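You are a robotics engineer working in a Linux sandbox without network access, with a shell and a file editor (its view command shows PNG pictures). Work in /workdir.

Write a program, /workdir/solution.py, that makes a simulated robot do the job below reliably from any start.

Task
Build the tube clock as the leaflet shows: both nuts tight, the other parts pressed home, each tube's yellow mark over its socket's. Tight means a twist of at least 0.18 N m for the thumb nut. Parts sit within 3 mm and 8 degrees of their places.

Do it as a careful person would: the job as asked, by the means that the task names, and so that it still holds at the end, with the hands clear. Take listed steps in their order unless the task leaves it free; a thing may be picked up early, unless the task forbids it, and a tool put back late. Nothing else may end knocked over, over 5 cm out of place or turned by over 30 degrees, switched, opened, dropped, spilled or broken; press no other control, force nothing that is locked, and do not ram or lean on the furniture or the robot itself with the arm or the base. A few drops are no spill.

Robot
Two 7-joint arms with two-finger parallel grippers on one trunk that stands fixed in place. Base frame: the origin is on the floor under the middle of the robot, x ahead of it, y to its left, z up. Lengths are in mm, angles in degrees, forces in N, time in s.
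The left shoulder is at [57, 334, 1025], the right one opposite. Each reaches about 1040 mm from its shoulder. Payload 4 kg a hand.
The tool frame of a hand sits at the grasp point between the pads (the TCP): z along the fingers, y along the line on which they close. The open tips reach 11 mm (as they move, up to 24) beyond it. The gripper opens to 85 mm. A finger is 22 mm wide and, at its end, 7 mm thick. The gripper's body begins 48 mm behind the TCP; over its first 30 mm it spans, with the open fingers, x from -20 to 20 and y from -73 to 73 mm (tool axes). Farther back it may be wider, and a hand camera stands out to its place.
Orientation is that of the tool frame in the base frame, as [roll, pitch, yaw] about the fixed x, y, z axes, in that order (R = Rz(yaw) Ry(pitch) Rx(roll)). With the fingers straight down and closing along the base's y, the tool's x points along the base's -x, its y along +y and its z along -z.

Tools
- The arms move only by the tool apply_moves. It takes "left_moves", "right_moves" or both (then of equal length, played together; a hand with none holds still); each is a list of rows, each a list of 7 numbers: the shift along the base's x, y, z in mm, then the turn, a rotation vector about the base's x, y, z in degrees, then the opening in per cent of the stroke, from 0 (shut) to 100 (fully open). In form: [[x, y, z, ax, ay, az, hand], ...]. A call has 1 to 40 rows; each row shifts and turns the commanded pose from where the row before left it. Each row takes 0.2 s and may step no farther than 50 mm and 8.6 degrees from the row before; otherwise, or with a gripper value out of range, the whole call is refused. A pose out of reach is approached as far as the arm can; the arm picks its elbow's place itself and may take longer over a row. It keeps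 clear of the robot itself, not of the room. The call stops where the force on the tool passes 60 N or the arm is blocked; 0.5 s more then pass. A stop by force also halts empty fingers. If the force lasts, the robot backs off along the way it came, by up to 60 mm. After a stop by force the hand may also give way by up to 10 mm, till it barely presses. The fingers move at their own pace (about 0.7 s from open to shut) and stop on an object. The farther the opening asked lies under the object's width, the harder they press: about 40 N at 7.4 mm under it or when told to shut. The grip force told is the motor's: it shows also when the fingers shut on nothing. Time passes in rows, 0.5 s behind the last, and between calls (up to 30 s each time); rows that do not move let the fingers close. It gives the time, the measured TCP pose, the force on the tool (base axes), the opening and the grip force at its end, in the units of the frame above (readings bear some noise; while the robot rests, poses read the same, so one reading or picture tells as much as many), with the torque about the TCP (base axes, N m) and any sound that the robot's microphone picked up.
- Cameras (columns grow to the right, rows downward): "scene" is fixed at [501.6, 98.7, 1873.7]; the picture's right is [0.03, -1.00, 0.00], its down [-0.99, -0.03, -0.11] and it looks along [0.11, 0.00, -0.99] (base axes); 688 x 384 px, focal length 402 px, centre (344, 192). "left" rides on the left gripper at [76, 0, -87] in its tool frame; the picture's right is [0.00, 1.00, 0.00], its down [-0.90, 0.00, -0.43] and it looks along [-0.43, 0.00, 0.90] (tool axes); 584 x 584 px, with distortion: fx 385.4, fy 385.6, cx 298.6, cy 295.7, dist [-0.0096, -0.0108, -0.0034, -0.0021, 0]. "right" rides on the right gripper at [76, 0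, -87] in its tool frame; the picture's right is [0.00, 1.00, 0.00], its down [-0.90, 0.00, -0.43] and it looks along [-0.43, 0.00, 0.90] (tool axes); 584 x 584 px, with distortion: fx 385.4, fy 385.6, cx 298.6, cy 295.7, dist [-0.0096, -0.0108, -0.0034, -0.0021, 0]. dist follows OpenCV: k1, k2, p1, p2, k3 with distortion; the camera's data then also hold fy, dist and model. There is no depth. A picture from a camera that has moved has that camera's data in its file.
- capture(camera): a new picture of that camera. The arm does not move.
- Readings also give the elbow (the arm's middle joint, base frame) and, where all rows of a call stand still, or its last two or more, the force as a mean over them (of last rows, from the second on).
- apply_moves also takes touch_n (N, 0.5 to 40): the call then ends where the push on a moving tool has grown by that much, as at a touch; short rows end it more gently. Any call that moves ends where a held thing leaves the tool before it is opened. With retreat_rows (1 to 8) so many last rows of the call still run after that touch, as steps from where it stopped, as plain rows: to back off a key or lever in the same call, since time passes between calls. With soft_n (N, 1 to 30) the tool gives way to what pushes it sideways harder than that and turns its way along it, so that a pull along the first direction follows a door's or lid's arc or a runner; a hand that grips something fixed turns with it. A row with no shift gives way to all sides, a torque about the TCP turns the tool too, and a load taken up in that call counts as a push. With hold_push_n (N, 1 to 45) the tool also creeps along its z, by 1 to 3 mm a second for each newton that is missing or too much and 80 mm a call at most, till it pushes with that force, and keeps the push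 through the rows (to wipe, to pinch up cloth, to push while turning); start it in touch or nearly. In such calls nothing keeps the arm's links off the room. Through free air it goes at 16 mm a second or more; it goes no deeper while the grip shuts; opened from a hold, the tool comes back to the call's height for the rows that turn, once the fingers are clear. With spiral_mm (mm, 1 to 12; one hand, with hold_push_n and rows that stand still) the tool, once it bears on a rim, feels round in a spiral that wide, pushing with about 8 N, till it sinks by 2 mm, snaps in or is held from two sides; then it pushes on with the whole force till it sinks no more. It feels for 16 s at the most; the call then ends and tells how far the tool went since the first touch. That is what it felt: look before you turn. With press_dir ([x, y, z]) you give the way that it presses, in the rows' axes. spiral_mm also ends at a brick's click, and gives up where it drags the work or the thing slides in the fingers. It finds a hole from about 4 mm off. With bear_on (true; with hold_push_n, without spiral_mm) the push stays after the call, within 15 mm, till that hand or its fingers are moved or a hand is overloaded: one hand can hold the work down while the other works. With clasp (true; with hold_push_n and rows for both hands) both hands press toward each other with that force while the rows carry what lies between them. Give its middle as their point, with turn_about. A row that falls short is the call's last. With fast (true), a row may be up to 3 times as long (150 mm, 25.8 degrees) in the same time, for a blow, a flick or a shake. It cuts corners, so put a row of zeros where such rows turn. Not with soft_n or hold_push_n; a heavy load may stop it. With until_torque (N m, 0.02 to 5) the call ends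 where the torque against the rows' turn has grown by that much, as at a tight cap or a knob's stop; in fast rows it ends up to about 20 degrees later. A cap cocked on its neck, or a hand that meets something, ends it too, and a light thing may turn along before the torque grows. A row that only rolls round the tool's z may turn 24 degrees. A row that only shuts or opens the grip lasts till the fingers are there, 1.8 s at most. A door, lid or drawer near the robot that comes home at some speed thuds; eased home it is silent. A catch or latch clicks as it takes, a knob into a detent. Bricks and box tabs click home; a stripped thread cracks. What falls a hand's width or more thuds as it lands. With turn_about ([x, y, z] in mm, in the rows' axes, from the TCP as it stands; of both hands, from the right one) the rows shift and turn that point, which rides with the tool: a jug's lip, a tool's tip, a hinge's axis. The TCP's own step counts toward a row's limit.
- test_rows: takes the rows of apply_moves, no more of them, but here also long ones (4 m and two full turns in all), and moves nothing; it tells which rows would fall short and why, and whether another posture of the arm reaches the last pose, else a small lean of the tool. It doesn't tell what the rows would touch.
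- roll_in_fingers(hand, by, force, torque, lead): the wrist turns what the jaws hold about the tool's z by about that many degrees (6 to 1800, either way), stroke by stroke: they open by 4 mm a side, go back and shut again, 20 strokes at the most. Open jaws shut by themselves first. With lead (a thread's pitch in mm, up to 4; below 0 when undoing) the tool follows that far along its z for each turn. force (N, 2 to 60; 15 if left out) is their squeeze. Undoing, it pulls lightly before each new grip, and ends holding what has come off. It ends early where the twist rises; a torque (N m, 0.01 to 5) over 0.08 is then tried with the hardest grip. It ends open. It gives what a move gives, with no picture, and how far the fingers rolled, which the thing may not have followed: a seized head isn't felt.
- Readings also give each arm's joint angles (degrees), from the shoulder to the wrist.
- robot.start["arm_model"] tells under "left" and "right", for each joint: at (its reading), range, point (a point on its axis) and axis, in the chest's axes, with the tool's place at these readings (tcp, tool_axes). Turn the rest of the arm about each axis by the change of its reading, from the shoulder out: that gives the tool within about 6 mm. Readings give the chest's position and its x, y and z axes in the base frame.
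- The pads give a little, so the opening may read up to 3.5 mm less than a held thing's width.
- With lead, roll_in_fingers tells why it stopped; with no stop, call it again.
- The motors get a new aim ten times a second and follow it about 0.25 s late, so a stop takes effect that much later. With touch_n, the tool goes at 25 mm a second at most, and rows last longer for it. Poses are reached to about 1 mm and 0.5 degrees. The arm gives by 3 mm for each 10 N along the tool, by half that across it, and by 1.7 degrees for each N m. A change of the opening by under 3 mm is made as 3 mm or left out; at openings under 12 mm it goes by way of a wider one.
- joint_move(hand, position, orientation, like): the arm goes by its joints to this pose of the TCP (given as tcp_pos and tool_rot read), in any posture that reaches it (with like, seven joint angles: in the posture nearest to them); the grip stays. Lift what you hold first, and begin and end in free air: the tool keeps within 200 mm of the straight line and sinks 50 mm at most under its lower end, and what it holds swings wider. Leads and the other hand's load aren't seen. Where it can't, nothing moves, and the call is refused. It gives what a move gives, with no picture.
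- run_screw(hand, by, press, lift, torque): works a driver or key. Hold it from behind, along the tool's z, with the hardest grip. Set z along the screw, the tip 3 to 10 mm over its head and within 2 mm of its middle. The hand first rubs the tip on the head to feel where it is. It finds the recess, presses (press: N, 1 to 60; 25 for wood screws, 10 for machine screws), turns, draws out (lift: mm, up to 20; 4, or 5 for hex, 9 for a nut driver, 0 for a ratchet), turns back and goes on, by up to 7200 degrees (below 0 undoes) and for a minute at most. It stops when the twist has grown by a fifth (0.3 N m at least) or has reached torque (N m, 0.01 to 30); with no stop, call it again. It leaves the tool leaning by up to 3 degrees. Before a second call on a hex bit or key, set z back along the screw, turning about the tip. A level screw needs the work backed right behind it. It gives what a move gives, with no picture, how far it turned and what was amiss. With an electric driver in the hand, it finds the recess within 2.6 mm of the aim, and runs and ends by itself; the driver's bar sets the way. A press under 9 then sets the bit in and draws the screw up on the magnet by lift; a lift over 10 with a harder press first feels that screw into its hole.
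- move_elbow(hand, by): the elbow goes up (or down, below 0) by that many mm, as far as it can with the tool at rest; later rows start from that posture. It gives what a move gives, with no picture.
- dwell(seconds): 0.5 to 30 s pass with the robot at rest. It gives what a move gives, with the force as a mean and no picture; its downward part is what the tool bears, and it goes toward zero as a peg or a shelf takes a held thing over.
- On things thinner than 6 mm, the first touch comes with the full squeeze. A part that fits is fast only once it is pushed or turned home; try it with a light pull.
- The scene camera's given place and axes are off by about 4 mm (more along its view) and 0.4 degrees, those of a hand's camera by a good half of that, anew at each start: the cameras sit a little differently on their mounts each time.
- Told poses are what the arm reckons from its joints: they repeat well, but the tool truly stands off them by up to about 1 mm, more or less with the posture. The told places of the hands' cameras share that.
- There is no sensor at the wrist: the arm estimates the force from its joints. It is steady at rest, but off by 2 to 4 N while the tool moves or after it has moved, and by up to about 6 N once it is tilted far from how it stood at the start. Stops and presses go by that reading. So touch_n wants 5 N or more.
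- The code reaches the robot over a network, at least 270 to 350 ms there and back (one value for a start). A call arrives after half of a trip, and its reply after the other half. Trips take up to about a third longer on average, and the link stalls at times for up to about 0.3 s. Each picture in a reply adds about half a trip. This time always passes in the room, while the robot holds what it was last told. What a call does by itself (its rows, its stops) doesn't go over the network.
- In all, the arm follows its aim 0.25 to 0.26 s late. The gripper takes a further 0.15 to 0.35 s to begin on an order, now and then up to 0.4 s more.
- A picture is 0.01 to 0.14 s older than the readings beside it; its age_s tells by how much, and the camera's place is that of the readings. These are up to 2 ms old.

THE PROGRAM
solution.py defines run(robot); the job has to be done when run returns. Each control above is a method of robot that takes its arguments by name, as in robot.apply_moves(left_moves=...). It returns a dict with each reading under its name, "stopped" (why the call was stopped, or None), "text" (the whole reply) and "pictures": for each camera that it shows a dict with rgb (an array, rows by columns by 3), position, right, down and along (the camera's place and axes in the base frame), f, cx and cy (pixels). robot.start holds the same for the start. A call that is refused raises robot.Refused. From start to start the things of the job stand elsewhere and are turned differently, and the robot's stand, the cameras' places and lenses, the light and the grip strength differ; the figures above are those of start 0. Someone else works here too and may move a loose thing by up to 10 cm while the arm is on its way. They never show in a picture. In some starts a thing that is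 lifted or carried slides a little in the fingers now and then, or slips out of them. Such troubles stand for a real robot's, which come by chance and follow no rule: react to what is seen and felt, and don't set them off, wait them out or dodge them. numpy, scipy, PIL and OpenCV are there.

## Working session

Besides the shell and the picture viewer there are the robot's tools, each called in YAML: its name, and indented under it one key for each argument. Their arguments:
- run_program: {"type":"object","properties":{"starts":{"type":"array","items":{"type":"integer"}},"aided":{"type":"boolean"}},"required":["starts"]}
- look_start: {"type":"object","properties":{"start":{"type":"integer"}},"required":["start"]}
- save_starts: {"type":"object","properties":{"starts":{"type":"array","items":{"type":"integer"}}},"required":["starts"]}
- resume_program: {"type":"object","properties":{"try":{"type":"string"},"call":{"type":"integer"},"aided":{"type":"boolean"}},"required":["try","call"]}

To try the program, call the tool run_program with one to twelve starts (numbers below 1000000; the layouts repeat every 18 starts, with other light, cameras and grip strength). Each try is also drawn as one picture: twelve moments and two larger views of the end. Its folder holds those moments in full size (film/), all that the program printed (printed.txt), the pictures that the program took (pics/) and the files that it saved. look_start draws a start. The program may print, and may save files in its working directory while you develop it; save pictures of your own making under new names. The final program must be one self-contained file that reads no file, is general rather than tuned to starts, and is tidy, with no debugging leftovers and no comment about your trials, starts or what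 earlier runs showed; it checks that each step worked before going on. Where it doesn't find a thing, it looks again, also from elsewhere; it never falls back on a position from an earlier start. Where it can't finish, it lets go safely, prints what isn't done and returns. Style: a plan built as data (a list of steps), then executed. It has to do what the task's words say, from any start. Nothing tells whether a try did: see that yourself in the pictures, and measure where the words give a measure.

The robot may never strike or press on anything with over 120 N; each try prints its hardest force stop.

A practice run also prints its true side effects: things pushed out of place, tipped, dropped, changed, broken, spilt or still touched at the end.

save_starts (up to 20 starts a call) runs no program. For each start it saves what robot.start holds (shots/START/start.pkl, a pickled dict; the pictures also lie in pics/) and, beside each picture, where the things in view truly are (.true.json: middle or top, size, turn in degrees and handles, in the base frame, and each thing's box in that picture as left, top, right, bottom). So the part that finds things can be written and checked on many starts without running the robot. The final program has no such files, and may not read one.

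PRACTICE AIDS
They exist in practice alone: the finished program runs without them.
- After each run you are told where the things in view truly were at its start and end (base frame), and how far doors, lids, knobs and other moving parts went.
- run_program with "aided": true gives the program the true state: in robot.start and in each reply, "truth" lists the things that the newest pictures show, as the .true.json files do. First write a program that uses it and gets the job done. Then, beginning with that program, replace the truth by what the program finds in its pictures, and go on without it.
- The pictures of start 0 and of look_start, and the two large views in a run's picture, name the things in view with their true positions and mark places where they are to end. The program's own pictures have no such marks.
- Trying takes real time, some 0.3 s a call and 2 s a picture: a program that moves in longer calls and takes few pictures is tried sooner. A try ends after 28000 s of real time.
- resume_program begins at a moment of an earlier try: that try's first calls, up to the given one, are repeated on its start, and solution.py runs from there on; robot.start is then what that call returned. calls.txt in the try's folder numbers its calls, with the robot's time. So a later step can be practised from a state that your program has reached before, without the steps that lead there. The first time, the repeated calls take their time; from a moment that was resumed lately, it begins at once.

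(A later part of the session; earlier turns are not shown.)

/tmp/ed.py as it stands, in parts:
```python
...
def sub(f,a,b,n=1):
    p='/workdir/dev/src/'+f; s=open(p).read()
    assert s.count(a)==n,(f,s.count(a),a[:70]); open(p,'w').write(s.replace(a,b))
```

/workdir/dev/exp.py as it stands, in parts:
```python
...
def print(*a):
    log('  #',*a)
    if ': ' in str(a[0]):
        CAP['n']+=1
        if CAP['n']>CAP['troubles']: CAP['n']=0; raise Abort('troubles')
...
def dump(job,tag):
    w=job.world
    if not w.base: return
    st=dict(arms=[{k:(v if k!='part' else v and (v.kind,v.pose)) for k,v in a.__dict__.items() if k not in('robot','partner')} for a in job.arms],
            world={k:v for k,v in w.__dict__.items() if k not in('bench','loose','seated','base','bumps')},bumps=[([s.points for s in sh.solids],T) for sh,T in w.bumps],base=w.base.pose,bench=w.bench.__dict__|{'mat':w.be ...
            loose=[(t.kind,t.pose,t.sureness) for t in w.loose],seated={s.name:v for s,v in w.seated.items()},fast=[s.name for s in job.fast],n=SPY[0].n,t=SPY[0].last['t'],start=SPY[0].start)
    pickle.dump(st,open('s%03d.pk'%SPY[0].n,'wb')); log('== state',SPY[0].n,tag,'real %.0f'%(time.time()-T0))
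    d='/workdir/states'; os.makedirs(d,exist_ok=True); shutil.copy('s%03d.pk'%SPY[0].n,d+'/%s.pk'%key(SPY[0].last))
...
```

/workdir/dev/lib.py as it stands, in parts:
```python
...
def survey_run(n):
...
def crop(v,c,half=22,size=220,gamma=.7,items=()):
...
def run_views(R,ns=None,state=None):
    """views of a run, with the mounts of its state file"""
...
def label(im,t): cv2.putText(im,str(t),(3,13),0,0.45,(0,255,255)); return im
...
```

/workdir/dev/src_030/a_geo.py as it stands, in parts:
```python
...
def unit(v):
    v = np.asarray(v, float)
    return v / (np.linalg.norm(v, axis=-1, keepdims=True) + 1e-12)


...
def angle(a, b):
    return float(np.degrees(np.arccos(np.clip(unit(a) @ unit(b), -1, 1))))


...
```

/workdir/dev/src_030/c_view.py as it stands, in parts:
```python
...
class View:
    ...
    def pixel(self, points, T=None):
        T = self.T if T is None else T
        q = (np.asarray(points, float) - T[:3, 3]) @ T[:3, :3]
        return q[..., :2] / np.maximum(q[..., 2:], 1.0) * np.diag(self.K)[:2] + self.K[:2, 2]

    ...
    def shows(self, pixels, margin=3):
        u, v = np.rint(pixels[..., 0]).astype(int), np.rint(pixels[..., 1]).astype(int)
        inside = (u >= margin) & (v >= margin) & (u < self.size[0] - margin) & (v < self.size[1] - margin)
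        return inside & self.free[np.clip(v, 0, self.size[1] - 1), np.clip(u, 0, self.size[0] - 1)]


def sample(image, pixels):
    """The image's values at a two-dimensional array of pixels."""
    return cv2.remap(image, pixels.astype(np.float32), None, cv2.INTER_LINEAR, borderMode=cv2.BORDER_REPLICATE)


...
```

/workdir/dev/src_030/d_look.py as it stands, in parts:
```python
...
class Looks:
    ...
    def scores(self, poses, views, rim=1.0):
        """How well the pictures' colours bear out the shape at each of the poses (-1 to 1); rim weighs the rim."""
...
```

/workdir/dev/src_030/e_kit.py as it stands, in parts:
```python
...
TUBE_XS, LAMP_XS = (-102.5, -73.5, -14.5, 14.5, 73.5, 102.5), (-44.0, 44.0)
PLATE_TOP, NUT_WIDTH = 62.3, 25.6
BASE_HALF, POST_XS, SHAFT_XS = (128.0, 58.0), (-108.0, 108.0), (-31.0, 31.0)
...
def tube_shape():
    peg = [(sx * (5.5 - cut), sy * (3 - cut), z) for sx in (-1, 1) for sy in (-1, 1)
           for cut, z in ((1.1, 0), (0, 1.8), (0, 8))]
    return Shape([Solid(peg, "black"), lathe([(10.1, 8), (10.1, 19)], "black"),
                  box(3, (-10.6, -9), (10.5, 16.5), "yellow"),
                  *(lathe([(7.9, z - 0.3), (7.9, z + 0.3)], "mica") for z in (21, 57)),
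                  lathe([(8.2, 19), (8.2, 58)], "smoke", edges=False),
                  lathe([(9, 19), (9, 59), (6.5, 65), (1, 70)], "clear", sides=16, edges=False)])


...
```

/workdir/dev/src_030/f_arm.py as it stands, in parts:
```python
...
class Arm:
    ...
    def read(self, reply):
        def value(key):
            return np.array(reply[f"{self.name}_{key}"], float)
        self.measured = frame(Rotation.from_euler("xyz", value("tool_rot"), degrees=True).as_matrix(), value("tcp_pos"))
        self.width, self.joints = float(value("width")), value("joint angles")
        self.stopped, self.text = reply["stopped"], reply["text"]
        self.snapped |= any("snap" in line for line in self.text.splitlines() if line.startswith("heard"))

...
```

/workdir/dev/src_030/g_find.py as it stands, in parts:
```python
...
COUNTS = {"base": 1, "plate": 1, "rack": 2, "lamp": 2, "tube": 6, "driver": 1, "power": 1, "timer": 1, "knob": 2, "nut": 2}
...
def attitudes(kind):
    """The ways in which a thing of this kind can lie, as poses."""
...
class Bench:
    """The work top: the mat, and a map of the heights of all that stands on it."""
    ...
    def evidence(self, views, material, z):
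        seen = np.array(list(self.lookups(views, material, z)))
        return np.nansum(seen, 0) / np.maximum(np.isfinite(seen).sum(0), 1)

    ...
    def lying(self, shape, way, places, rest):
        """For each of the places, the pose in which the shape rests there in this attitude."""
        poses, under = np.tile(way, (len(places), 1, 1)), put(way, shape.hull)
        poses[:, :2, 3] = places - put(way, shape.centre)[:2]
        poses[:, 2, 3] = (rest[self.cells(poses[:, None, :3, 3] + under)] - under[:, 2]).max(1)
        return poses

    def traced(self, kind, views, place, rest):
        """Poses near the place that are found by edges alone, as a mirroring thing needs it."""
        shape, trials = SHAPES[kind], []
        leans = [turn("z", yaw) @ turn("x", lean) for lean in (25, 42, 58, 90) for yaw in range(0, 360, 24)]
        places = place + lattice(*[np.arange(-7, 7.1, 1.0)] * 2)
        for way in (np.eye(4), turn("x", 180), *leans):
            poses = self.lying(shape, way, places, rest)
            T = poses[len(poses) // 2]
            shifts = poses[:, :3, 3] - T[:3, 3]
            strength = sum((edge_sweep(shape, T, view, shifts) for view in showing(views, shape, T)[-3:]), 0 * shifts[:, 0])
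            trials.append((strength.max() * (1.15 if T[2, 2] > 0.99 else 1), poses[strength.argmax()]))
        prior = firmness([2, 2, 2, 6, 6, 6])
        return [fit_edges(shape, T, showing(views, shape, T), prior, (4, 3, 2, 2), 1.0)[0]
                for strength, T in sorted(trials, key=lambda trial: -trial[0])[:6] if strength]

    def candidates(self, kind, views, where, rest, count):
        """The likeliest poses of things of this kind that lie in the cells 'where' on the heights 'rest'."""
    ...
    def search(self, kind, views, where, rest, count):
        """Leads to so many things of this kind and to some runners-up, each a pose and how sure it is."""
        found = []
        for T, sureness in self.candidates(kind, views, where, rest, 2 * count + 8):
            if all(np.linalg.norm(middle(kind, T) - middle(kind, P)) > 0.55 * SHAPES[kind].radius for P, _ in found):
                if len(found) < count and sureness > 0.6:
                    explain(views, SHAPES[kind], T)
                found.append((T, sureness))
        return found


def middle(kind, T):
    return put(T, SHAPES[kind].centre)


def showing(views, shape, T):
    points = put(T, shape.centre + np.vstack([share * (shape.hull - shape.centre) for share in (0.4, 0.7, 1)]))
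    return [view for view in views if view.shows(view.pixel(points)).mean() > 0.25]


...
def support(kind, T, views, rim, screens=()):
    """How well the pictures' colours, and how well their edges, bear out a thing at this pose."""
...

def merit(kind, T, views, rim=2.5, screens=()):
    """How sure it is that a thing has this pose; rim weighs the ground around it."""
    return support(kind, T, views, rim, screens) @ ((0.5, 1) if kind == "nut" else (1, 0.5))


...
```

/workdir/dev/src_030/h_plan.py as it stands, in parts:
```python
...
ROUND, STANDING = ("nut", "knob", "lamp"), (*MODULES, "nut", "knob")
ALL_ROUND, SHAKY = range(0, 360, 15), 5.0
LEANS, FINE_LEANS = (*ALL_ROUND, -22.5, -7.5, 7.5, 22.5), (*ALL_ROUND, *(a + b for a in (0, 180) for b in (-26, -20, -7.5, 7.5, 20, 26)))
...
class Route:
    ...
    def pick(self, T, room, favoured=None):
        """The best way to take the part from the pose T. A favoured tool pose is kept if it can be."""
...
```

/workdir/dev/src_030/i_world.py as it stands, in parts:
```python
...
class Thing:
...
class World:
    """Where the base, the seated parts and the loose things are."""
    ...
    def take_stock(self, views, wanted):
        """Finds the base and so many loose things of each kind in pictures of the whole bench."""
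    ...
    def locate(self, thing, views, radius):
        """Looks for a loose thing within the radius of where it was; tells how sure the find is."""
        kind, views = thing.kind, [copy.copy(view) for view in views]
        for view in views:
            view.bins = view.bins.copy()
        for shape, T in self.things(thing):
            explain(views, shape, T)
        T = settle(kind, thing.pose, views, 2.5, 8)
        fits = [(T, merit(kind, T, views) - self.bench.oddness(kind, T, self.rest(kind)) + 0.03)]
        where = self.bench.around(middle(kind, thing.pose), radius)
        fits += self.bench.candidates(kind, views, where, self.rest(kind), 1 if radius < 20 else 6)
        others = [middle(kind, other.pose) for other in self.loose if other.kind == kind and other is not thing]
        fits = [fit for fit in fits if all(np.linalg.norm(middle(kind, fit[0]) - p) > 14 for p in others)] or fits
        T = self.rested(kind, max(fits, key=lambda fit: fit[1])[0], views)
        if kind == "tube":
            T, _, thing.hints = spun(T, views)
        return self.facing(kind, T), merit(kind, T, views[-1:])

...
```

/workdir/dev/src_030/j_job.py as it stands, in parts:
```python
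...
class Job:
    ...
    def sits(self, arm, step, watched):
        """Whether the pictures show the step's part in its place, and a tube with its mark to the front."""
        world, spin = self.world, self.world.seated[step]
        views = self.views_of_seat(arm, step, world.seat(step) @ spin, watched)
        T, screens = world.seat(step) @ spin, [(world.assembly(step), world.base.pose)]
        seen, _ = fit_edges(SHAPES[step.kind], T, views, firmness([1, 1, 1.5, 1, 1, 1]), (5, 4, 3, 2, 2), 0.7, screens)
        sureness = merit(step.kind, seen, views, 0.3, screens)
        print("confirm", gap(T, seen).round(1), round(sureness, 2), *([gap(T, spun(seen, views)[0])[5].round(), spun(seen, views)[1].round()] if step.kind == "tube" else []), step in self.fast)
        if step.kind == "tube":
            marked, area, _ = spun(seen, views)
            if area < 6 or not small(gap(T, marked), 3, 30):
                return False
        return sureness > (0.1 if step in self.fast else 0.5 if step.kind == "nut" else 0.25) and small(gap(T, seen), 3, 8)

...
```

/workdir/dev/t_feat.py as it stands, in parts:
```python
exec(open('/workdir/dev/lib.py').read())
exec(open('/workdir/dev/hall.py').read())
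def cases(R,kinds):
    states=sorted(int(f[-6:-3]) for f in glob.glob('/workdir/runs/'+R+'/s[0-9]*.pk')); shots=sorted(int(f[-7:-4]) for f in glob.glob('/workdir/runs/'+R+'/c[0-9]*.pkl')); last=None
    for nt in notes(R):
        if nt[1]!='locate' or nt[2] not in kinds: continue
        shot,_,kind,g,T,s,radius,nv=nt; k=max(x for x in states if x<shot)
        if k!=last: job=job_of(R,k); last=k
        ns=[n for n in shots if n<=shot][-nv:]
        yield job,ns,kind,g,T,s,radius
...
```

View /workdir/pics/a.png

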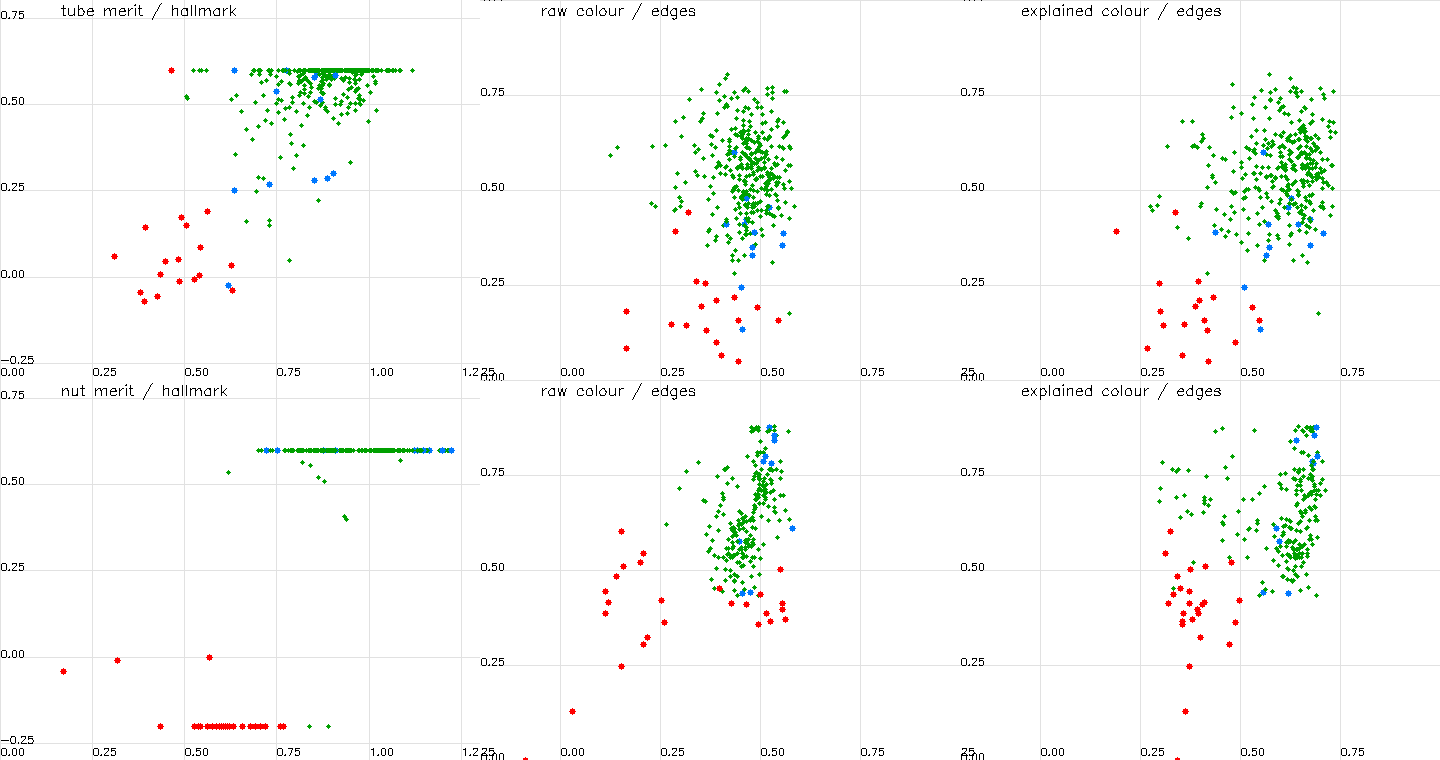

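```bash
cd /workdir; cat > /tmp/e1.py <<'E'
exec(open('/tmp/ed.py').read())
sub('g_find.py','''def merit(kind, T, views, rim=2.5, screens=()):
    """How sure it is that a thing has this pose; rim weighs the ground around it."""
    return support(kind, T, views, rim, screens) @ ((0.5, 1) if kind == "nut" else (1, 0.5))
''','''def likeness(kind, T, views, rim, screens=()):
    """The support by colours and edges as one figure; rim weighs the ground around the thing."""
    return support(kind, T, views, rim, screens) @ ((0.5, 1) if kind == "nut" else (1, 0.5))


def hallmark(kind, T, views):
    """How clearly the pictures show the dark bore of a nut, or the two white discs of a tube, at this pose (0 to 1)."""
    def shades(view, radii, zs, angles):
        arcs = [[(r * np.cos(a), r * np.sin(a), z) for a in np.radians(angles)] for r in radii for z in zs]
        uv = view.pixel(put(T, arcs))
        return np.log(sample(view.smooth, uv).mean(-1) + 10) + (0 if view.shows(uv).mean() > 0.8 else np.nan)
    contrasts = []
    for view in views:
        eye = put(inv(T), view.eye)
        if kind == "nut" and abs(unit(eye)[2]) > 0.3:
            face, bore = (shades(view, radii, [15 * (eye[2] > 0)], ALL_ROUND) for radii in ((5, 6), (0.8, 1.6, 2.4)))
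            contrasts.append(np.percentile(face, 10) - np.percentile(bore, 25))
        for z in DISC_ZS if kind == "tube" else ():
            near = np.degrees(np.arctan2(eye[1], eye[0])) + np.arange(-45, 46, 10)
            rim = shades(view, [7.9], z + np.arange(-1, 1.1, 0.5), near).max(0)
            beside = shades(view, [7.9], z - np.sign(eye[2] - z) * np.array([2.5, 3.5]), near).mean(0)
            contrasts.append(np.percentile(rim - beside, 30))
    contrasts = np.clip(np.array(contrasts)[np.isfinite(contrasts)] / 0.6, 0, 1)
    return contrasts.mean() if len(contrasts) else 0.1


def merit(kind, T, views):
    """How sure it is that a loose thing has this pose."""
    return likeness(kind, T, views, 2.5) + (0.35 * hallmark(kind, T, views) - 0.22 if kind in ("nut", "tube") else 0)
''')
sub('j_job.py','merit(step.kind, seen, views, 0.3, screens)','likeness(step.kind, seen, views, 0.3, screens)')
sub('e_kit.py','for z in (21, 57)),','for z in DISC_ZS),')
sub('e_kit.py','PLATE_TOP, NUT_WIDTH = 62.3, 25.6','PLATE_TOP, NUT_WIDTH, DISC_ZS, ALL_ROUND = 62.3, 25.6, (21, 57), range(0, 360, 15)')
sub('h_plan.py','ALL_ROUND, SHAKY = range(0, 360, 15), 5.0','SHAKY = 5.0')
E
python3 /tmp/e1.py; cat > dev/t_nutrank.py <<'E'
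exec(open('/workdir/dev/lib.py').read())
def survey_views(R):
    if R.startswith('01'):
        arms,S,C,truth=survey_run(int(R.split('start')[1])); vs=[]
        for a,p in S: a.width=85.1; vs.append(a.view(p['pic']))
        return vs,truth
    k=min(int(f[-6:-3]) for f in glob.glob('/workdir/runs/'+R+'/s[0-9]*.pk'))
    ns=[n for n in sorted(int(f[-7:-4]) for f in glob.glob('/workdir/runs/'+R+'/c[0-9]*.pkl')) if n<=k]
    V=run_views(R+'/',ns); truth={}
    for v in V.values():
        for t in v.truth: truth[t['name'],round(t['centre'][0]/6),round(t['centre'][1]/6)]=t
    return list(V.values()),list(truth.values())
if __name__=='__main__':
  for R in sys.argv[1:]:
    views,truth=survey_views(R); w=World(); f=Bench.candidates; log={}
    def cand(s,kind,*a):
        t0=time.time(); r=f(s,kind,*a); log[kind]=r,time.time()-t0; return r
    Bench.candidates=cand; w.take_stock(views,COUNTS); Bench.candidates=f
    for kind in('tube','nut'):
        ts=[t for t in truth if kind in t['name']]; s=''; seen=[]
        for T,m in log[kind][0]:
            c=middle(kind,T); t=min(ts,key=lambda t:np.linalg.norm(t['centre']-c)); e=np.linalg.norm(t['centre']-c)
            if e<16 and t in seen: continue
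            if e<16: seen.append(t); s+=' %.2f'%m+('(e%.0f t%.0f/%d)'%(e,angle(T[:3,2],UP),t['tilt']) if e>3.5 or abs(t['tilt']-angle(T[:3,2],UP))>8 else '')
            elif s.count('P')<2: s+=' P%.2f'%m
        print(R,kind,s,'%.0fs'%log[kind][1],'MISSING' if len(seen)<COUNTS[kind] else '',flush=True)
E
python3 dev/t_nutrank.py 010_start26 026_start8 030_start44 030_start50 030_start41 011_start33 > /tmp/o1 2>&1 & python3 dev/t_nutrank.py 010_start28 026_start10 030_start46 026_start15 030_start49 026_start14 > /tmp/o2 2>&1; wait; cat /tmp/o1 /tmp/o2
```

```text
010_start26 tube  1.18 1.18 1.12 1.04 1.00 0.84 P0.42 P0.42 15s 
010_start26 nut  1.15 0.78 P0.42 P0.32 10s 
026_start8 tube  1.19 1.10 1.10 0.98 0.86(e4 t89/91) 0.85 P0.49 P0.46 11s 
026_start8 nut  1.20 0.57 P0.42 P0.36 8s 
030_start44 tube  1.28 1.19 1.14 1.07 1.03 1.03 P0.52 P0.43 13s 
030_start44 nut  1.18 P0.46 P0.43 9s MISSING
030_start50 tube  1.11 1.07 1.05 0.92 0.83 0.63 P0.33 P0.31 15s 
030_start50 nut  1.11 1.09 P0.36 P0.28 8s 
030_start41 tube  1.01 0.99 0.98 0.91 0.76 0.66 P0.40 P0.30 13s 
030_start41 nut  1.09 1.07 P0.35 P0.35 10s 
011_start33 tube  1.19 1.18 1.17 1.16 1.16 1.09 P0.50 P0.49 11s 
011_start33 nut  1.20 1.15 P0.36 P0.33 7s 
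010_start28 tube  1.07 1.00 0.99 0.95 0.92 0.90 P0.47 P0.32 17s 
010_start28 nut  1.03(e2 t8/0) 0.58 P0.38 P0.35 8s 
026_start10 tube  1.13 1.09 1.04 1.03 0.96 0.94 P0.47 P0.32 14s 
026_start10 nut  1.03(e2 t13/0) 0.69 P0.36 P0.29 8s 
030_start46 tube  1.12 1.10 1.04 1.04 0.99 0.92 P0.48 P0.37 13s 
030_start46 nut  1.04 0.45(e2 t39/54) P0.39 P0.36 8s 
026_start15 tube  1.21 1.20 1.19 1.16 1.12 1.07 P0.57 P0.48 12s 
026_start15 nut  1.10(e2 t9/0) 1.01 P0.41 P0.38 7s 
030_start49 tube  1.14 1.08 1.00 1.00 0.95 0.90 P0.43 P0.41 15s 
030_start49 nut  0.96(e2 t13/0) 0.91 P0.34 P0.34 9s 
026_start14 tube  1.25 1.13 1.10 0.92 0.83 0.76 P0.46 P0.34 13s 
026_start14 nut  1.14 1.11(e1 t8/0) P0.44 P0.39 8s 
```

```bash
cd /workdir; cat > /tmp/n3.py <<'E'
exec(open('/workdir/dev/t_nutrank.py').read().split("if __name__")[0])
for R in sys.argv[1:]:
    views,truth=survey_views(R); w=World(); f=Bench.candidates; args=[]
    def cand(s,kind,*a):
        if kind=='nut': args.extend(a); raise StopIteration
        return f(s,kind,*a)
    Bench.candidates=cand
    try: w.take_stock(views,COUNTS)
    except StopIteration: pass
    Bench.candidates=f; t=[t for t in truth if 'nut' in t['name'] and t['tilt']>20][0]
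    for v in views: v.rgb=v.rgb
    pickle.dump((w.bench.__dict__|{'mat':None},args,t),open('/tmp/nut_%s.pk'%R,'wb'))
E
python3 /tmp/n3.py 010_start26 026_start8 030_start44 & python3 /tmp/n3.py 010_start28 026_start10 030_start46; wait; cat > /tmp/n4.py <<'E'
exec(open('/workdir/dev/lib.py').read())
for f in sorted(glob.glob('/tmp/nut_*.pk')):
    d,(views,where,rest,count),t=pickle.load(open(f,'rb')); b=Bench.__new__(Bench); b.__dict__.update(d); kind='nut'; c=np.array(t['centre'])
    shape, turns = SHAPES[kind], attitudes(kind)
    keyed = np.max([b.evidence(views, material, rest + 9) for material in KEY_COLOURS[kind]], 0) > 0.2
    where = where & (ndimage.distance_transform_edt(~keyed, CELL) < 0.7 * shape.radius - 5)
    places = b.grid[::2, ::2][where[::2, ::2]]; s=f[9:-3]
    for rim in(1.5,3,5):
      sc=np.array([LOOKS[kind].scores(b.lying(shape, way, places, rest), views, rim) for way in turns]).max(0)
      for rad in(11,22):
        x=sc.copy()
        for k in range(200):
            p=places[x.argmax()]
            if np.linalg.norm(p-c[:2])<9: break
            x[np.linalg.norm(places-p,axis=1)<rad]=-1
        s+=' | rim%s r%d #%d %.2f'%(rim,rad,k,x.max())
    print(s)
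    tr=b.traced('nut',views,p,rest); print('   ',*['t%.0f e%.0f %.2f h%.2f;'%(angle(T[:3,2],UP),np.linalg.norm(middle(kind,T)-c),likeness(kind,T,views,2.5),hallmark(kind,T,views)) for T in tr])
E
python3 /tmp/n4.py
```

```text
010_start26 | rim1.5 r11 #9 0.45 | rim1.5 r22 #5 0.45 | rim3 r11 #6 0.51 | rim3 r22 #4 0.51 | rim5 r11 #30 0.59 | rim5 r22 #20 0.59
    t3 e5 0.51 h0.05; t89 e3 0.65 h0.10; t55 e4 0.65 h0.97; t52 e3 0.71 h0.98; t46 e3 0.69 h0.96; t89 e4 0.60 h0.10;
010_start28 | rim1.5 r11 #3 0.42 | rim1.5 r22 #2 0.42 | rim3 r11 #4 0.52 | rim3 r22 #3 0.52 | rim5 r11 #32 0.57 | rim5 r22 #199 -1.00
    t86 e426 0.30 h0.00; t58 e431 0.31 h0.00; t57 e433 0.26 h0.00; t60 e426 0.33 h0.00; t63 e426 0.37 h0.00; t58 e427 0.35 h0.00;
026_start10 | rim1.5 r11 #2 0.46 | rim1.5 r22 #2 0.46 | rim3 r11 #1 0.54 | rim3 r22 #1 0.54 | rim5 r11 #16 0.61 | rim5 r22 #12 0.61
    t88 e4 0.56 h0.00; t2 e6 0.49 h0.01; t92 e4 0.54 h0.00; t55 e0 0.70 h0.75; t84 e2 0.55 h0.10; t92 e4 0.56 h0.10;
026_start8 | rim1.5 r11 #11 0.44 | rim1.5 r22 #6 0.44 | rim3 r11 #40 0.47 | rim3 r22 #199 -1.00 | rim5 r11 #40 0.56 | rim5 r22 #199 -1.00
    t64 e576 0.38 h0.10; t43 e576 0.20 h0.00; t89 e572 0.36 h0.10; t84 e576 0.33 h0.10; t4 e569 0.20 h0.00; t59 e573 0.23 h0.10;
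030_start44 | rim1.5 r11 #17 0.40 | rim1.5 r22 #9 0.40 | rim3 r11 #6 0.51 | rim3 r22 #5 0.51 | rim5 r11 #15 0.60 | rim5 r22 #9 0.60
    t1 e6 0.51 h0.00; t44 e1 0.63 h1.00; t53 e1 0.68 h1.00; t90 e2 0.64 h0.10; t53 e1 0.62 h1.00; t91 e5 0.60 h0.10;
030_start46 | rim1.5 r11 #2 0.44 | rim1.5 r22 #1 0.44 | rim3 r11 #16 0.47 | rim3 r22 #199 -1.00 | rim5 r11 #26 0.54 | rim5 r22 #199 -1.00
    t89 e276 0.42 h0.00; t88 e276 0.41 h0.00; t86 e275 0.35 h0.00; t90 e274 0.30 h0.00; t88 e276 0.32 h0.00; t5 e276 0.28 h0.02;
```

```bash
cd /workdir; cat > /tmp/e2.py <<'E'
exec(open('/tmp/ed.py').read())
sub('g_find.py','''            trials.append((strength.max() * (1.15 if T[2, 2] > 0.99 else 1), poses[strength.argmax()]))
''','''            T = poses[strength.argmax()]
            trials.append((strength.max() * (1 + 0.15 * T[2, 2] + 0.2 * hallmark(kind, T, showing(views, shape, T))), T))
''')
sub('g_find.py','self.candidates(kind, views, where, rest, 2 * count + 8):','self.candidates(kind, views, where, rest, 24 if kind == "nut" else 2 * count + 8):')
sub('i_world.py','1 if radius < 20 else 6)','1 if radius < 20 else 10)')
E
python3 /tmp/e2.py; cat > dev/t_loc.py <<'E'
exec(open('/workdir/dev/t_feat.py').read().split("if __name__")[0].replace("exec(open('/workdir/dev/hall.py').read())",""))
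def replay(R,kinds,pick,show=None):
    for job,ns,kind,g,T,s,radius in cases(R,kinds):
        if not pick(ns[-1],kind,T,s,radius): continue
        V=run_views(R+'/',ns); w=job.world; vs=list(V.values())
        same=[t for t in w.loose if t.kind==kind]; th=min(same,key=lambda t:np.linalg.norm(middle(kind,t.pose)-middle(kind,g))) if same else Thing(kind,g)
        th.pose=g; t0=time.time(); P,q=w.locate(th,vs,radius); m=middle(kind,P)
        ts=[t for t in vs[-1].truth if kind in t['name']]; t=min(ts,key=lambda t:np.linalg.norm(t['centre']-m)) if ts else dict(centre=np.zeros(3),tilt=0)
        print(R,ns,kind,radius,'old %.2f e%.1f t%.0f'%(s,np.linalg.norm(middle(kind,T)-t['centre']),angle(T[:3,2],UP)),'new %.2f e%.1f t%.0f'%(q,np.linalg.norm(m-t['centre']),angle(P[:3,2],UP)),'true t%d'%t['tilt'],'%.0fs'%(time.time()-t0),flush=True)
        if show is not None: show.append(label(crop(vs[-1],m,45,250,items=[(SHAPES[kind],P)]),ns[-1]))
if __name__=='__main__':
    D=pickle.load(open('/tmp/f1.pk','rb'))+pickle.load(open('/tmp/f2.pk','rb'))
    hard={(d['R'],d['n']) for d in D if d['kind']=='tube' and (d['e']>3 or d['et']>5 or d['s']<0.66 or abs(d['tilt']-90)>8) and d['e']<100}
    Rs=sorted({r for r,n in hard})[int(sys.argv[1])::2]
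    for R in Rs: replay(R,('tube',),lambda n,*a:(R,n) in hard)
E
python3 dev/t_loc.py 0 > /tmp/o1 2>&1 & python3 dev/t_loc.py 1 > /tmp/o2 2>&1; wait; cat /tmp/o1 /tmp/o2 | sort | sed 's/_start/ /; s/ tube//'
```

```text
025 1 [130] 8 old 0.87 e5.4 t96 new 0.95 e5.4 t96 true t91 1s
025 2 [75, 77] 8 old 0.73 e1.5 t68 new 0.60 e1.5 t68 true t69 1s
025 2 [75] 8 old 0.96 e1.3 t67 new 1.09 e1.3 t67 true t69 0s
025 2 [95] 8 old 0.96 e2.9 t86 new 1.09 e2.9 t86 true t91 0s
025 4 [34, 36] 8 old 0.90 e3.7 t91 new 1.03 e3.7 t91 true t90 1s
026 11 [636, 638] 8 old 0.51 e1.0 t90 new 0.59 e1.0 t90 true t91 1s
026 11 [647, 649] 8 old 0.65 e0.9 t97 new 0.71 e0.9 t97 true t91 0s
026 11 [649, 651, 653] 8 old 0.51 e0.9 t90 new 0.59 e0.9 t90 true t91 0s
026 11 [663, 665] 8 old 0.64 e0.7 t90 new 0.73 e0.7 t90 true t91 0s
026 13 [393] 8 old 0.98 e0.6 t85 new 1.11 e0.6 t85 true t91 0s
026 13 [437] 8 old 0.82 e0.6 t100 new 0.82 e0.6 t100 true t91 0s
026 13 [593, 595, 597] 8 old 0.56 e1.7 t84 new 0.69 e1.7 t84 true t91 1s
026 13 [593] 8 old 0.62 e4.7 t105 new 0.77 e1.3 t79 true t91 0s
026 15 [428] 8 old 0.89 e3.0 t80 new 0.97 e0.6 t90 true t91 0s
026 15 [670, 673] 8 old 0.90 e4.8 t86 new 0.86 e4.8 t86 true t91 0s
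026 18 [547, 549] 8 old 0.72 e0.8 t77 new 0.79 e0.8 t77 true t77 0s
026 18 [547] 8 old 0.87 e0.7 t77 new 0.97 e0.7 t77 true t77 0s
026 18 [601] 8 old 0.92 e1.9 t86 new 1.05 e1.9 t86 true t91 0s
029 1 [606] 8 old 0.85 e6.2 t95 new 0.97 e6.2 t95 true t91 0s
029 12 [375, 377] 8 old 0.63 e1.3 t90 new 0.76 e1.3 t90 true t91 0s
029 12 [375] 8 old 0.78 e4.7 t88 new 0.91 e4.7 t88 true t91 0s
029 16 [491, 494] 8 old 0.63 e1.1 t93 new 0.71 e1.1 t93 true t92 0s
029 17 [372] 8 old 0.85 e5.2 t80 new 0.81 e5.2 t80 true t91 0s
029 17 [623] 8 old 0.86 e4.0 t93 new 0.98 e4.0 t93 true t91 0s
029 2 [349, 351] 8 old 0.73 e1.4 t70 new 0.61 e1.4 t70 true t71 0s
029 2 [349] 8 old 1.03 e1.8 t69 new 1.16 e1.8 t69 true t71 0s
029 2 [519, 521] 8 old 0.64 e1.3 t94 new 0.73 e0.9 t94 true t91 0s
029 2 [519] 8 old 0.67 e1.0 t98 new 0.57 e1.0 t98 true t91 0s
029 3 [559, 561] 8 old 0.90 e1.8 t111 new 1.03 e1.8 t111 true t110 0s
029 3 [559] 8 old 0.80 e1.8 t115 new 0.79 e1.8 t115 true t110 0s
029 3 [714, 716] 8 old 0.78 e2.6 t107 new 0.85 e2.6 t107 true t110 0s
029 3 [714] 8 old 0.71 e2.2 t108 new 0.66 e2.2 t108 true t110 0s
029 4 [326] 8 old 0.95 e2.6 t83 new 1.08 e2.6 t83 true t90 0s
029 4 [453, 455] 8 old 0.81 e2.1 t98 new 0.91 e2.1 t98 true t91 0s
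029 4 [453] 8 old 0.93 e3.8 t100 new 1.04 e3.8 t100 true t91 0s
029 6 [417] 8 old 0.96 e1.4 t83 new 1.09 e1.4 t83 true t91 0s
029 6 [578] 8 old 0.75 e3.0 t81 new 0.84 e3.0 t81 true t91 0s
029 7 [419] 8 old 0.39 e38.8 t87 new 0.27 e41.2 t96 true t91 0s
029 7 [424, 426] 135 old 0.82 e1.8 t98 new 0.94 e1.8 t98 true t91 2s
030 41 [533, 535] 8 old 0.63 e5.4 t91 new 0.69 e1.8 t108 true t109 0s
030 41 [533] 8 old 0.73 e5.8 t89 new 0.69 e5.8 t89 true t109 0s
030 41 [545, 547] 135 old 0.44 e16.1 t72 new 0.53 e4.6 t96 true t108 2s
030 41 [583] 8 old 0.90 e3.2 t87 new 1.03 e3.2 t87 true t91 0s
030 41 [622] 8 old 0.91 e2.0 t103 new 1.03 e2.0 t103 true t91 0s
030 41 [760, 762] 8 old 0.87 e1.7 t100 new 0.98 e1.7 t100 true t108 0s
030 41 [760] 8 old 0.87 e1.7 t99 new 0.96 e1.7 t99 true t108 0s
030 43 [471] 8 old 0.31 e39.3 t98 new 0.13 e39.3 t98 true t91 0s
030 47 [497] 8 old 0.86 e3.3 t87 new 0.99 e3.3 t87 true t91 0s
030 47 [667] 8 old 0.98 e1.4 t83 new 1.11 e1.4 t83 true t91 0s
030 49 [633] 8 old 0.80 e1.1 t83 new 0.93 e1.1 t83 true t91 0s
030 49 [639] 8 old 0.53 e1.5 t90 new 0.66 e1.5 t90 true t91 0s
030 49 [648] 8 old 0.54 e1.3 t90 new 0.67 e1.3 t90 true t91 0s
030 49 [654, 656] 135 old 0.38 e30.5 t74 new 0.85 e1.9 t90 true t91 2s
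030 50 [524, 526] 8 old 0.54 e1.6 t66 new 0.67 e1.6 t66 true t67 0s
030 50 [524] 8 old 0.63 e6.5 t65 new 0.76 e6.5 t65 true t67 0s
030 50 [531, 533] 135 old 0.48 e27.2 t90 new 0.81 e1.6 t67 true t67 2s
030 50 [585] 8 old 0.56 e0.8 t90 new 0.69 e0.8 t90 true t91 0s
030 50 [598, 600] 135 old 0.50 e33.7 t114 new 0.76 e1.8 t90 true t91 2s
```

```bash
cd /workdir; ctx(){ awk -v a="^$2 " -v b="$3" '$0~a{on=1} on{print} on&&$0~b{exit}' runs/$1/log.txt | sed -E 's/ J \[.*//; s/ M \[[^]]*\]//' | cut -c1-130; echo; }; ctx 030_start49 419 "can't pass"; ctx 030_start49 577 "can't pass"; ctx 030_start46 103 "missed"; ctx 030_start43 357 "isn't in"; ctx 030_start44 118 "isn't in"; ctx 030_start46 722 "missed"
```

```text
419 apply l [640.7, 80.1, 913.0] F [0.9, -3.1, -1.1] w 20.3 38
420 apply r [649.2, -45.5, 1001.2] F [1.5, 0.5, -1.5] w 58.0 0
421 apply r [643.8, -3.4, 958.6] F [0.7, 1.0, -1.0] w 58.0 0
  grasp [422, 423] [ 0.4  0.3 -0.8  0.2 -0.4 -0.8] 0.64 err [0.3 0.9 0.6] tilt 61/61 yaw 97.0/74 1s
424 apply r [645.0, 12.6, 946.2] F [0.8, -0.6, -1.2] w 33.9 0
425 apply r touch_n=8 [642.0, 34.2, 924.5] F [0.7, 1.1, -0.5] w 33.9 0
426 apply r [642.2, 33.8, 925.0] F [0.8, 1.0, -0.3] w 33.9 0
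427 apply r [651.4, -45.0, 1000.8] F [0.7, 0.9, -0.2] w 33.9 0
  # tube 2: the hands can't pass the tube

577 apply r [581.5, -180.5, 1025.0] F [0.1, 1.3, -0.6] w 60.3 0
578 apply r [566.8, -122.7, 1015.3] F [-0.1, -0.4, -1.0] w 60.3 0
  grasp [579, 580] [-1.3 -0.1  1.9  0.1 -1.  -0.2] 0.55 err [ 0.2 -0.4 -1. ] tilt 54/53 yaw 155.0/162 1s
581 apply r [564.2, -101.4, 1012.2] F [1.0, -0.1, -1.1] w 36.5 0
582 apply r touch_n=8 [555.9, -72.4, 1007.2] F [0.6, 0.9, -0.8] w 36.5 0
583 apply r [556.1, -72.7, 1007.1] F [0.5, 0.9, -0.7] w 36.5 0
584 apply r [584.5, -177.9, 1024.8] F [-0.1, 0.2, -1.7] w 36.5 0
  # tube 5: the hands can't pass the tube

103 apply l [602.0, 26.3, 834.3] F [-1.0, 2.5, 1.2] w 72.8 0
  locate 104 timer 8 [-0.   0.  -0.4 -0.  -0.1  0. ] 0.99 err [-0.4  0.6 -0.6] tilt 0/0 yaw 165.0/165 0s
  pick 3.7 left tilt 7 w 28 gape 16.0 flaw 0.9 0s
105 apply l [601.1, 27.0, 813.9] F [0.5, 1.1, 1.5] w 43.9 0
106 apply l touch_n=8 [601.1, 27.0, 788.8] F [1.0, 1.1, 1.9] w 43.9 0
107 apply l [601.1, 27.2, 788.6] F [1.3, 1.3, 1.8] w 0.0 30
108 apply l [601.1, 27.2, 788.5] F [1.3, 1.3, 1.8] w 44.4 0
109 apply l [601.1, 27.1, 813.7] F [-0.5, 2.0, -1.7] w 44.4 0
  # timer module: the fingers missed the timer

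357 apply r touch_n=8 [694.9, -343.6, 788.0] F [1.4, -1.3, -0.1] w 37.2 0
358 apply r [694.7, -343.6, 787.9] F [1.4, -1.3, -0.1] w 22.1 24
359 apply r [694.7, -343.5, 818.7] F [0.2, 1.4, -0.6] w 22.1 24
  grasp [360] [ 0.2 -0.   0.   0.  -0.   0. ] 0.94 err [-1.1  0.7  1. ] tilt 0/0 0s
  move seat
361 apply r [703.9, -93.5, 881.6] F [1.2, -0.3, 1.4] w 0.0 18
    > stopped in row 14 (right hand): the held thing left the tool; the commanded pose is now the measured one
362 apply r [704.0, -93.6, 881.3] F [0.4, 1.5, 0.9] w 0.0 19
  # knob 2: the knob isn't in the right hand as it should be


722 apply l [711.0, 304.7, 847.0] F [2.3, 3.1, -0.5] w 65.2 0
  locate 723 tube 8 [-0.4 -0.  -0.1  0.1  4.2 -0.3] 0.87 err [-0.8  0.1  0.7] tilt 91/90 yaw 173.0/-177 0s
  pick 21.8 left tilt 0 w 20.2 gape 16.0 flaw 8.8 0s
724 apply l [711.3, 305.0, 825.1] F [1.9, 2.5, -1.1] w 36.0 0
725 apply l touch_n=8 [711.6, 305.0, 800.0] F [2.5, 2.6, 1.3] w 36.0 0
726 apply l [713.3, 304.9, 805.9] F [3.2, 3.2, 5.6] w 0.0 27
727 apply l [713.3, 304.9, 806.1] F [3.1, 2.6, -0.5] w 36.0 0
728 apply l [711.6, 305.2, 824.9] F [2.2, 2.3, -1.8] w 36.0 0
  # tube 5: the fingers missed the tube
```

```bash
cd /workdir; grep -E "^(419|42[0-7]|57[7-9]|58[0-4]) " runs/030_start49/log.txt | sed -E 's/ M \[[^]]*\]//; s/F \[[^]]*\]//' | cut -c1-130; awk '/^109 /{on=1} on&&/locate/{print;exit}' runs/030_start46/log.txt;  awk '/^115 /{on=1} on{print} on&&/isn.t in/{exit}' runs/030_start44/log.txt | cut -c1-120 | head -20; python3 - <<'E'
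import glob,pickle,numpy as np,re,collections
r=collections.defaultdict(list)
for f in glob.glob('/workdir/runs/0[23][069]_*/log.txt'):
    for l in open(f):
        m=re.match(r'  locate \d+ (\w+) (\d+) \[[^]]*\] ([-\d.]+) err \[([^]]*)\]',l)
        if m: r[m[1],np.linalg.norm([float(x) for x in m[4].split()])<8].append(float(m[3]))
for k in sorted(r): print(k,len(r[k]),np.sort(r[k])[:6] if k[1] else np.sort(r[k])[::-1][:6])
E
```

```text
419 apply l [640.7, 80.1, 913.0]  w 20.3 38 J [-18, 67, -34, 66, 98] t 1251
420 apply r [649.2, -45.5, 1001.2]  w 58.0 0 J [-5, 58, -43, 77, -91] t 1255
421 apply r [643.8, -3.4, 958.6]  w 58.0 0 J [-6, 62, -44, 70, -90] t 1257
424 apply r [645.0, 12.6, 946.2]  w 33.9 0 J [-6, 60, -44, 69, -90] t 1261
425 apply r touch_n=8 [642.0, 34.2, 924.5]  w 33.9 0 J [-6, 61, -45, 66, -90] t 1263
426 apply r [642.2, 33.8, 925.0]  w 33.9 0 J [-6, 61, -45, 66, -90] t 1264
427 apply r [651.4, -45.0, 1000.8]  w 33.9 0 J [-5, 56, -43, 78, -92] t 1267
577 apply r [581.5, -180.5, 1025.0]  w 60.3 0 J [-3, 66, -64, 106, -104] t 1630
578 apply r [566.8, -122.7, 1015.3]  w 60.3 0 J [-4, 74, -65, 99, -101] t 1631
581 apply r [564.2, -101.4, 1012.2]  w 36.5 0 J [-5, 74, -66, 97, -100] t 1636
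582 apply r touch_n=8 [555.9, -72.4, 1007.2]  w 36.5 0 J [-6, 77, -67, 94, -99] t 1638
583 apply r [556.1, -72.7, 1007.1]  w 36.5 0 J [-6, 77, -67, 94, -99] t 1639
584 apply r [584.5, -177.9, 1024.8]  w 36.5 0 J [-4, 65, -63, 106, -104] t 1641
  locate 116 timer 135 [  6.5 -99.7  -0.1   0.1   0.1   1.8] 1.09 err [-0.9 -0.2 -0.2] tilt 0/0 yaw 167.0/167 1s
115 apply r [716.2, -260.9, 883.0] F [-1.9, 1.1, -1.4] w 85.2 0 J [-29, 46, 10, 77, 83] t 243
  locate 116 plate 8 [ 0.4  0.  -0.5 -0.2 -0.1 -0.1] 1.2 err [-0.8  0.2  0.8] tilt 0/0 0s
  pick 0.4 right tilt 15 w 48 gape 16.0 flaw 0.0 0s
117 apply r [717.3, -222.6, 831.2] F [-1.2, -1.1, 0.1] w 85.2 0 J [-28, 49, 11, 70, 80] t 246
  locate 118 plate 8 [-0.  -0.2 -0.1 -0.1 -0.2  0. ] 1.12 err [-0.8  0.   0.6] tilt 0/0 1s
  pick 0.4 right tilt 15 w 48 gape 16.0 flaw 0.0 0s
119 apply r [716.7, -223.3, 812.3] F [-2.0, 0.0, -1.1] w 64.5 0 J [-28, 52, 11, 66, 80] t 248
120 apply r touch_n=8 [716.3, -222.9, 786.1] F [-1.2, -0.8, 0.6] M [0.17, -0.04, 0.05] w 63.9 0 J [-27, 53, 11, 63, 81] 
121 apply r [716.2, -222.9, 786.8] F [-1.5, -0.8, 0.6] w 48.0 24 J [-27, 53, 11, 63, 81] t 252
122 apply r [716.6, -222.6, 817.8] F [-2.2, -0.4, -1.3] w 37.2 0 J [-28, 52, 11, 66, 80] t 253
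    > stopped in row 4 (right hand): the held thing left the tool; the commanded pose is now the measured one
123 apply r [716.8, -222.8, 817.4] F [-1.7, 0.3, -1.7] w 0.0 17 J [-28, 52, 11, 67, 80] t 255
  # cover plate: the plate isn't in the right hand as it should be
('driver', np.False_) 2 [ 0.05 -0.01]
('driver', np.True_) 109 [0.89 0.91 0.92 0.92 0.93 0.93]
('knob', np.False_) 3 [0.07 0.05 0.04]
('knob', np.True_) 112 [0.82 0.83 0.84 0.84 0.88 0.88]
('lamp', np.True_) 92 [0.62 0.64 0.65 0.66 0.66 0.67]
('nut', np.False_) 25 [0.77 0.76 0.72 0.7  0.69 0.68]
('nut', np.True_) 196 [0.71 0.72 0.73 0.74 0.75 0.75]
('plate', np.False_) 6 [ 0.98  0.89  0.89  0.86 -1.   -1.  ]
('plate', np.True_) 66 [-1.   -1.    0.96  0.98  1.01  1.01]
('power', np.False_) 1 [0.05]
('power', np.True_) 138 [0.75 0.8  0.83 0.88 0.88 0.9 ]
('timer', np.True_) 105 [0.87 0.9  0.93 0.93 0.93 0.94]
('tube', np.False_) 18 [0.63 0.63 0.56 0.54 0.54 0.53]
('tube', np.True_) 349 [0.51 0.51 0.53 0.54 0.54 0.56]
```

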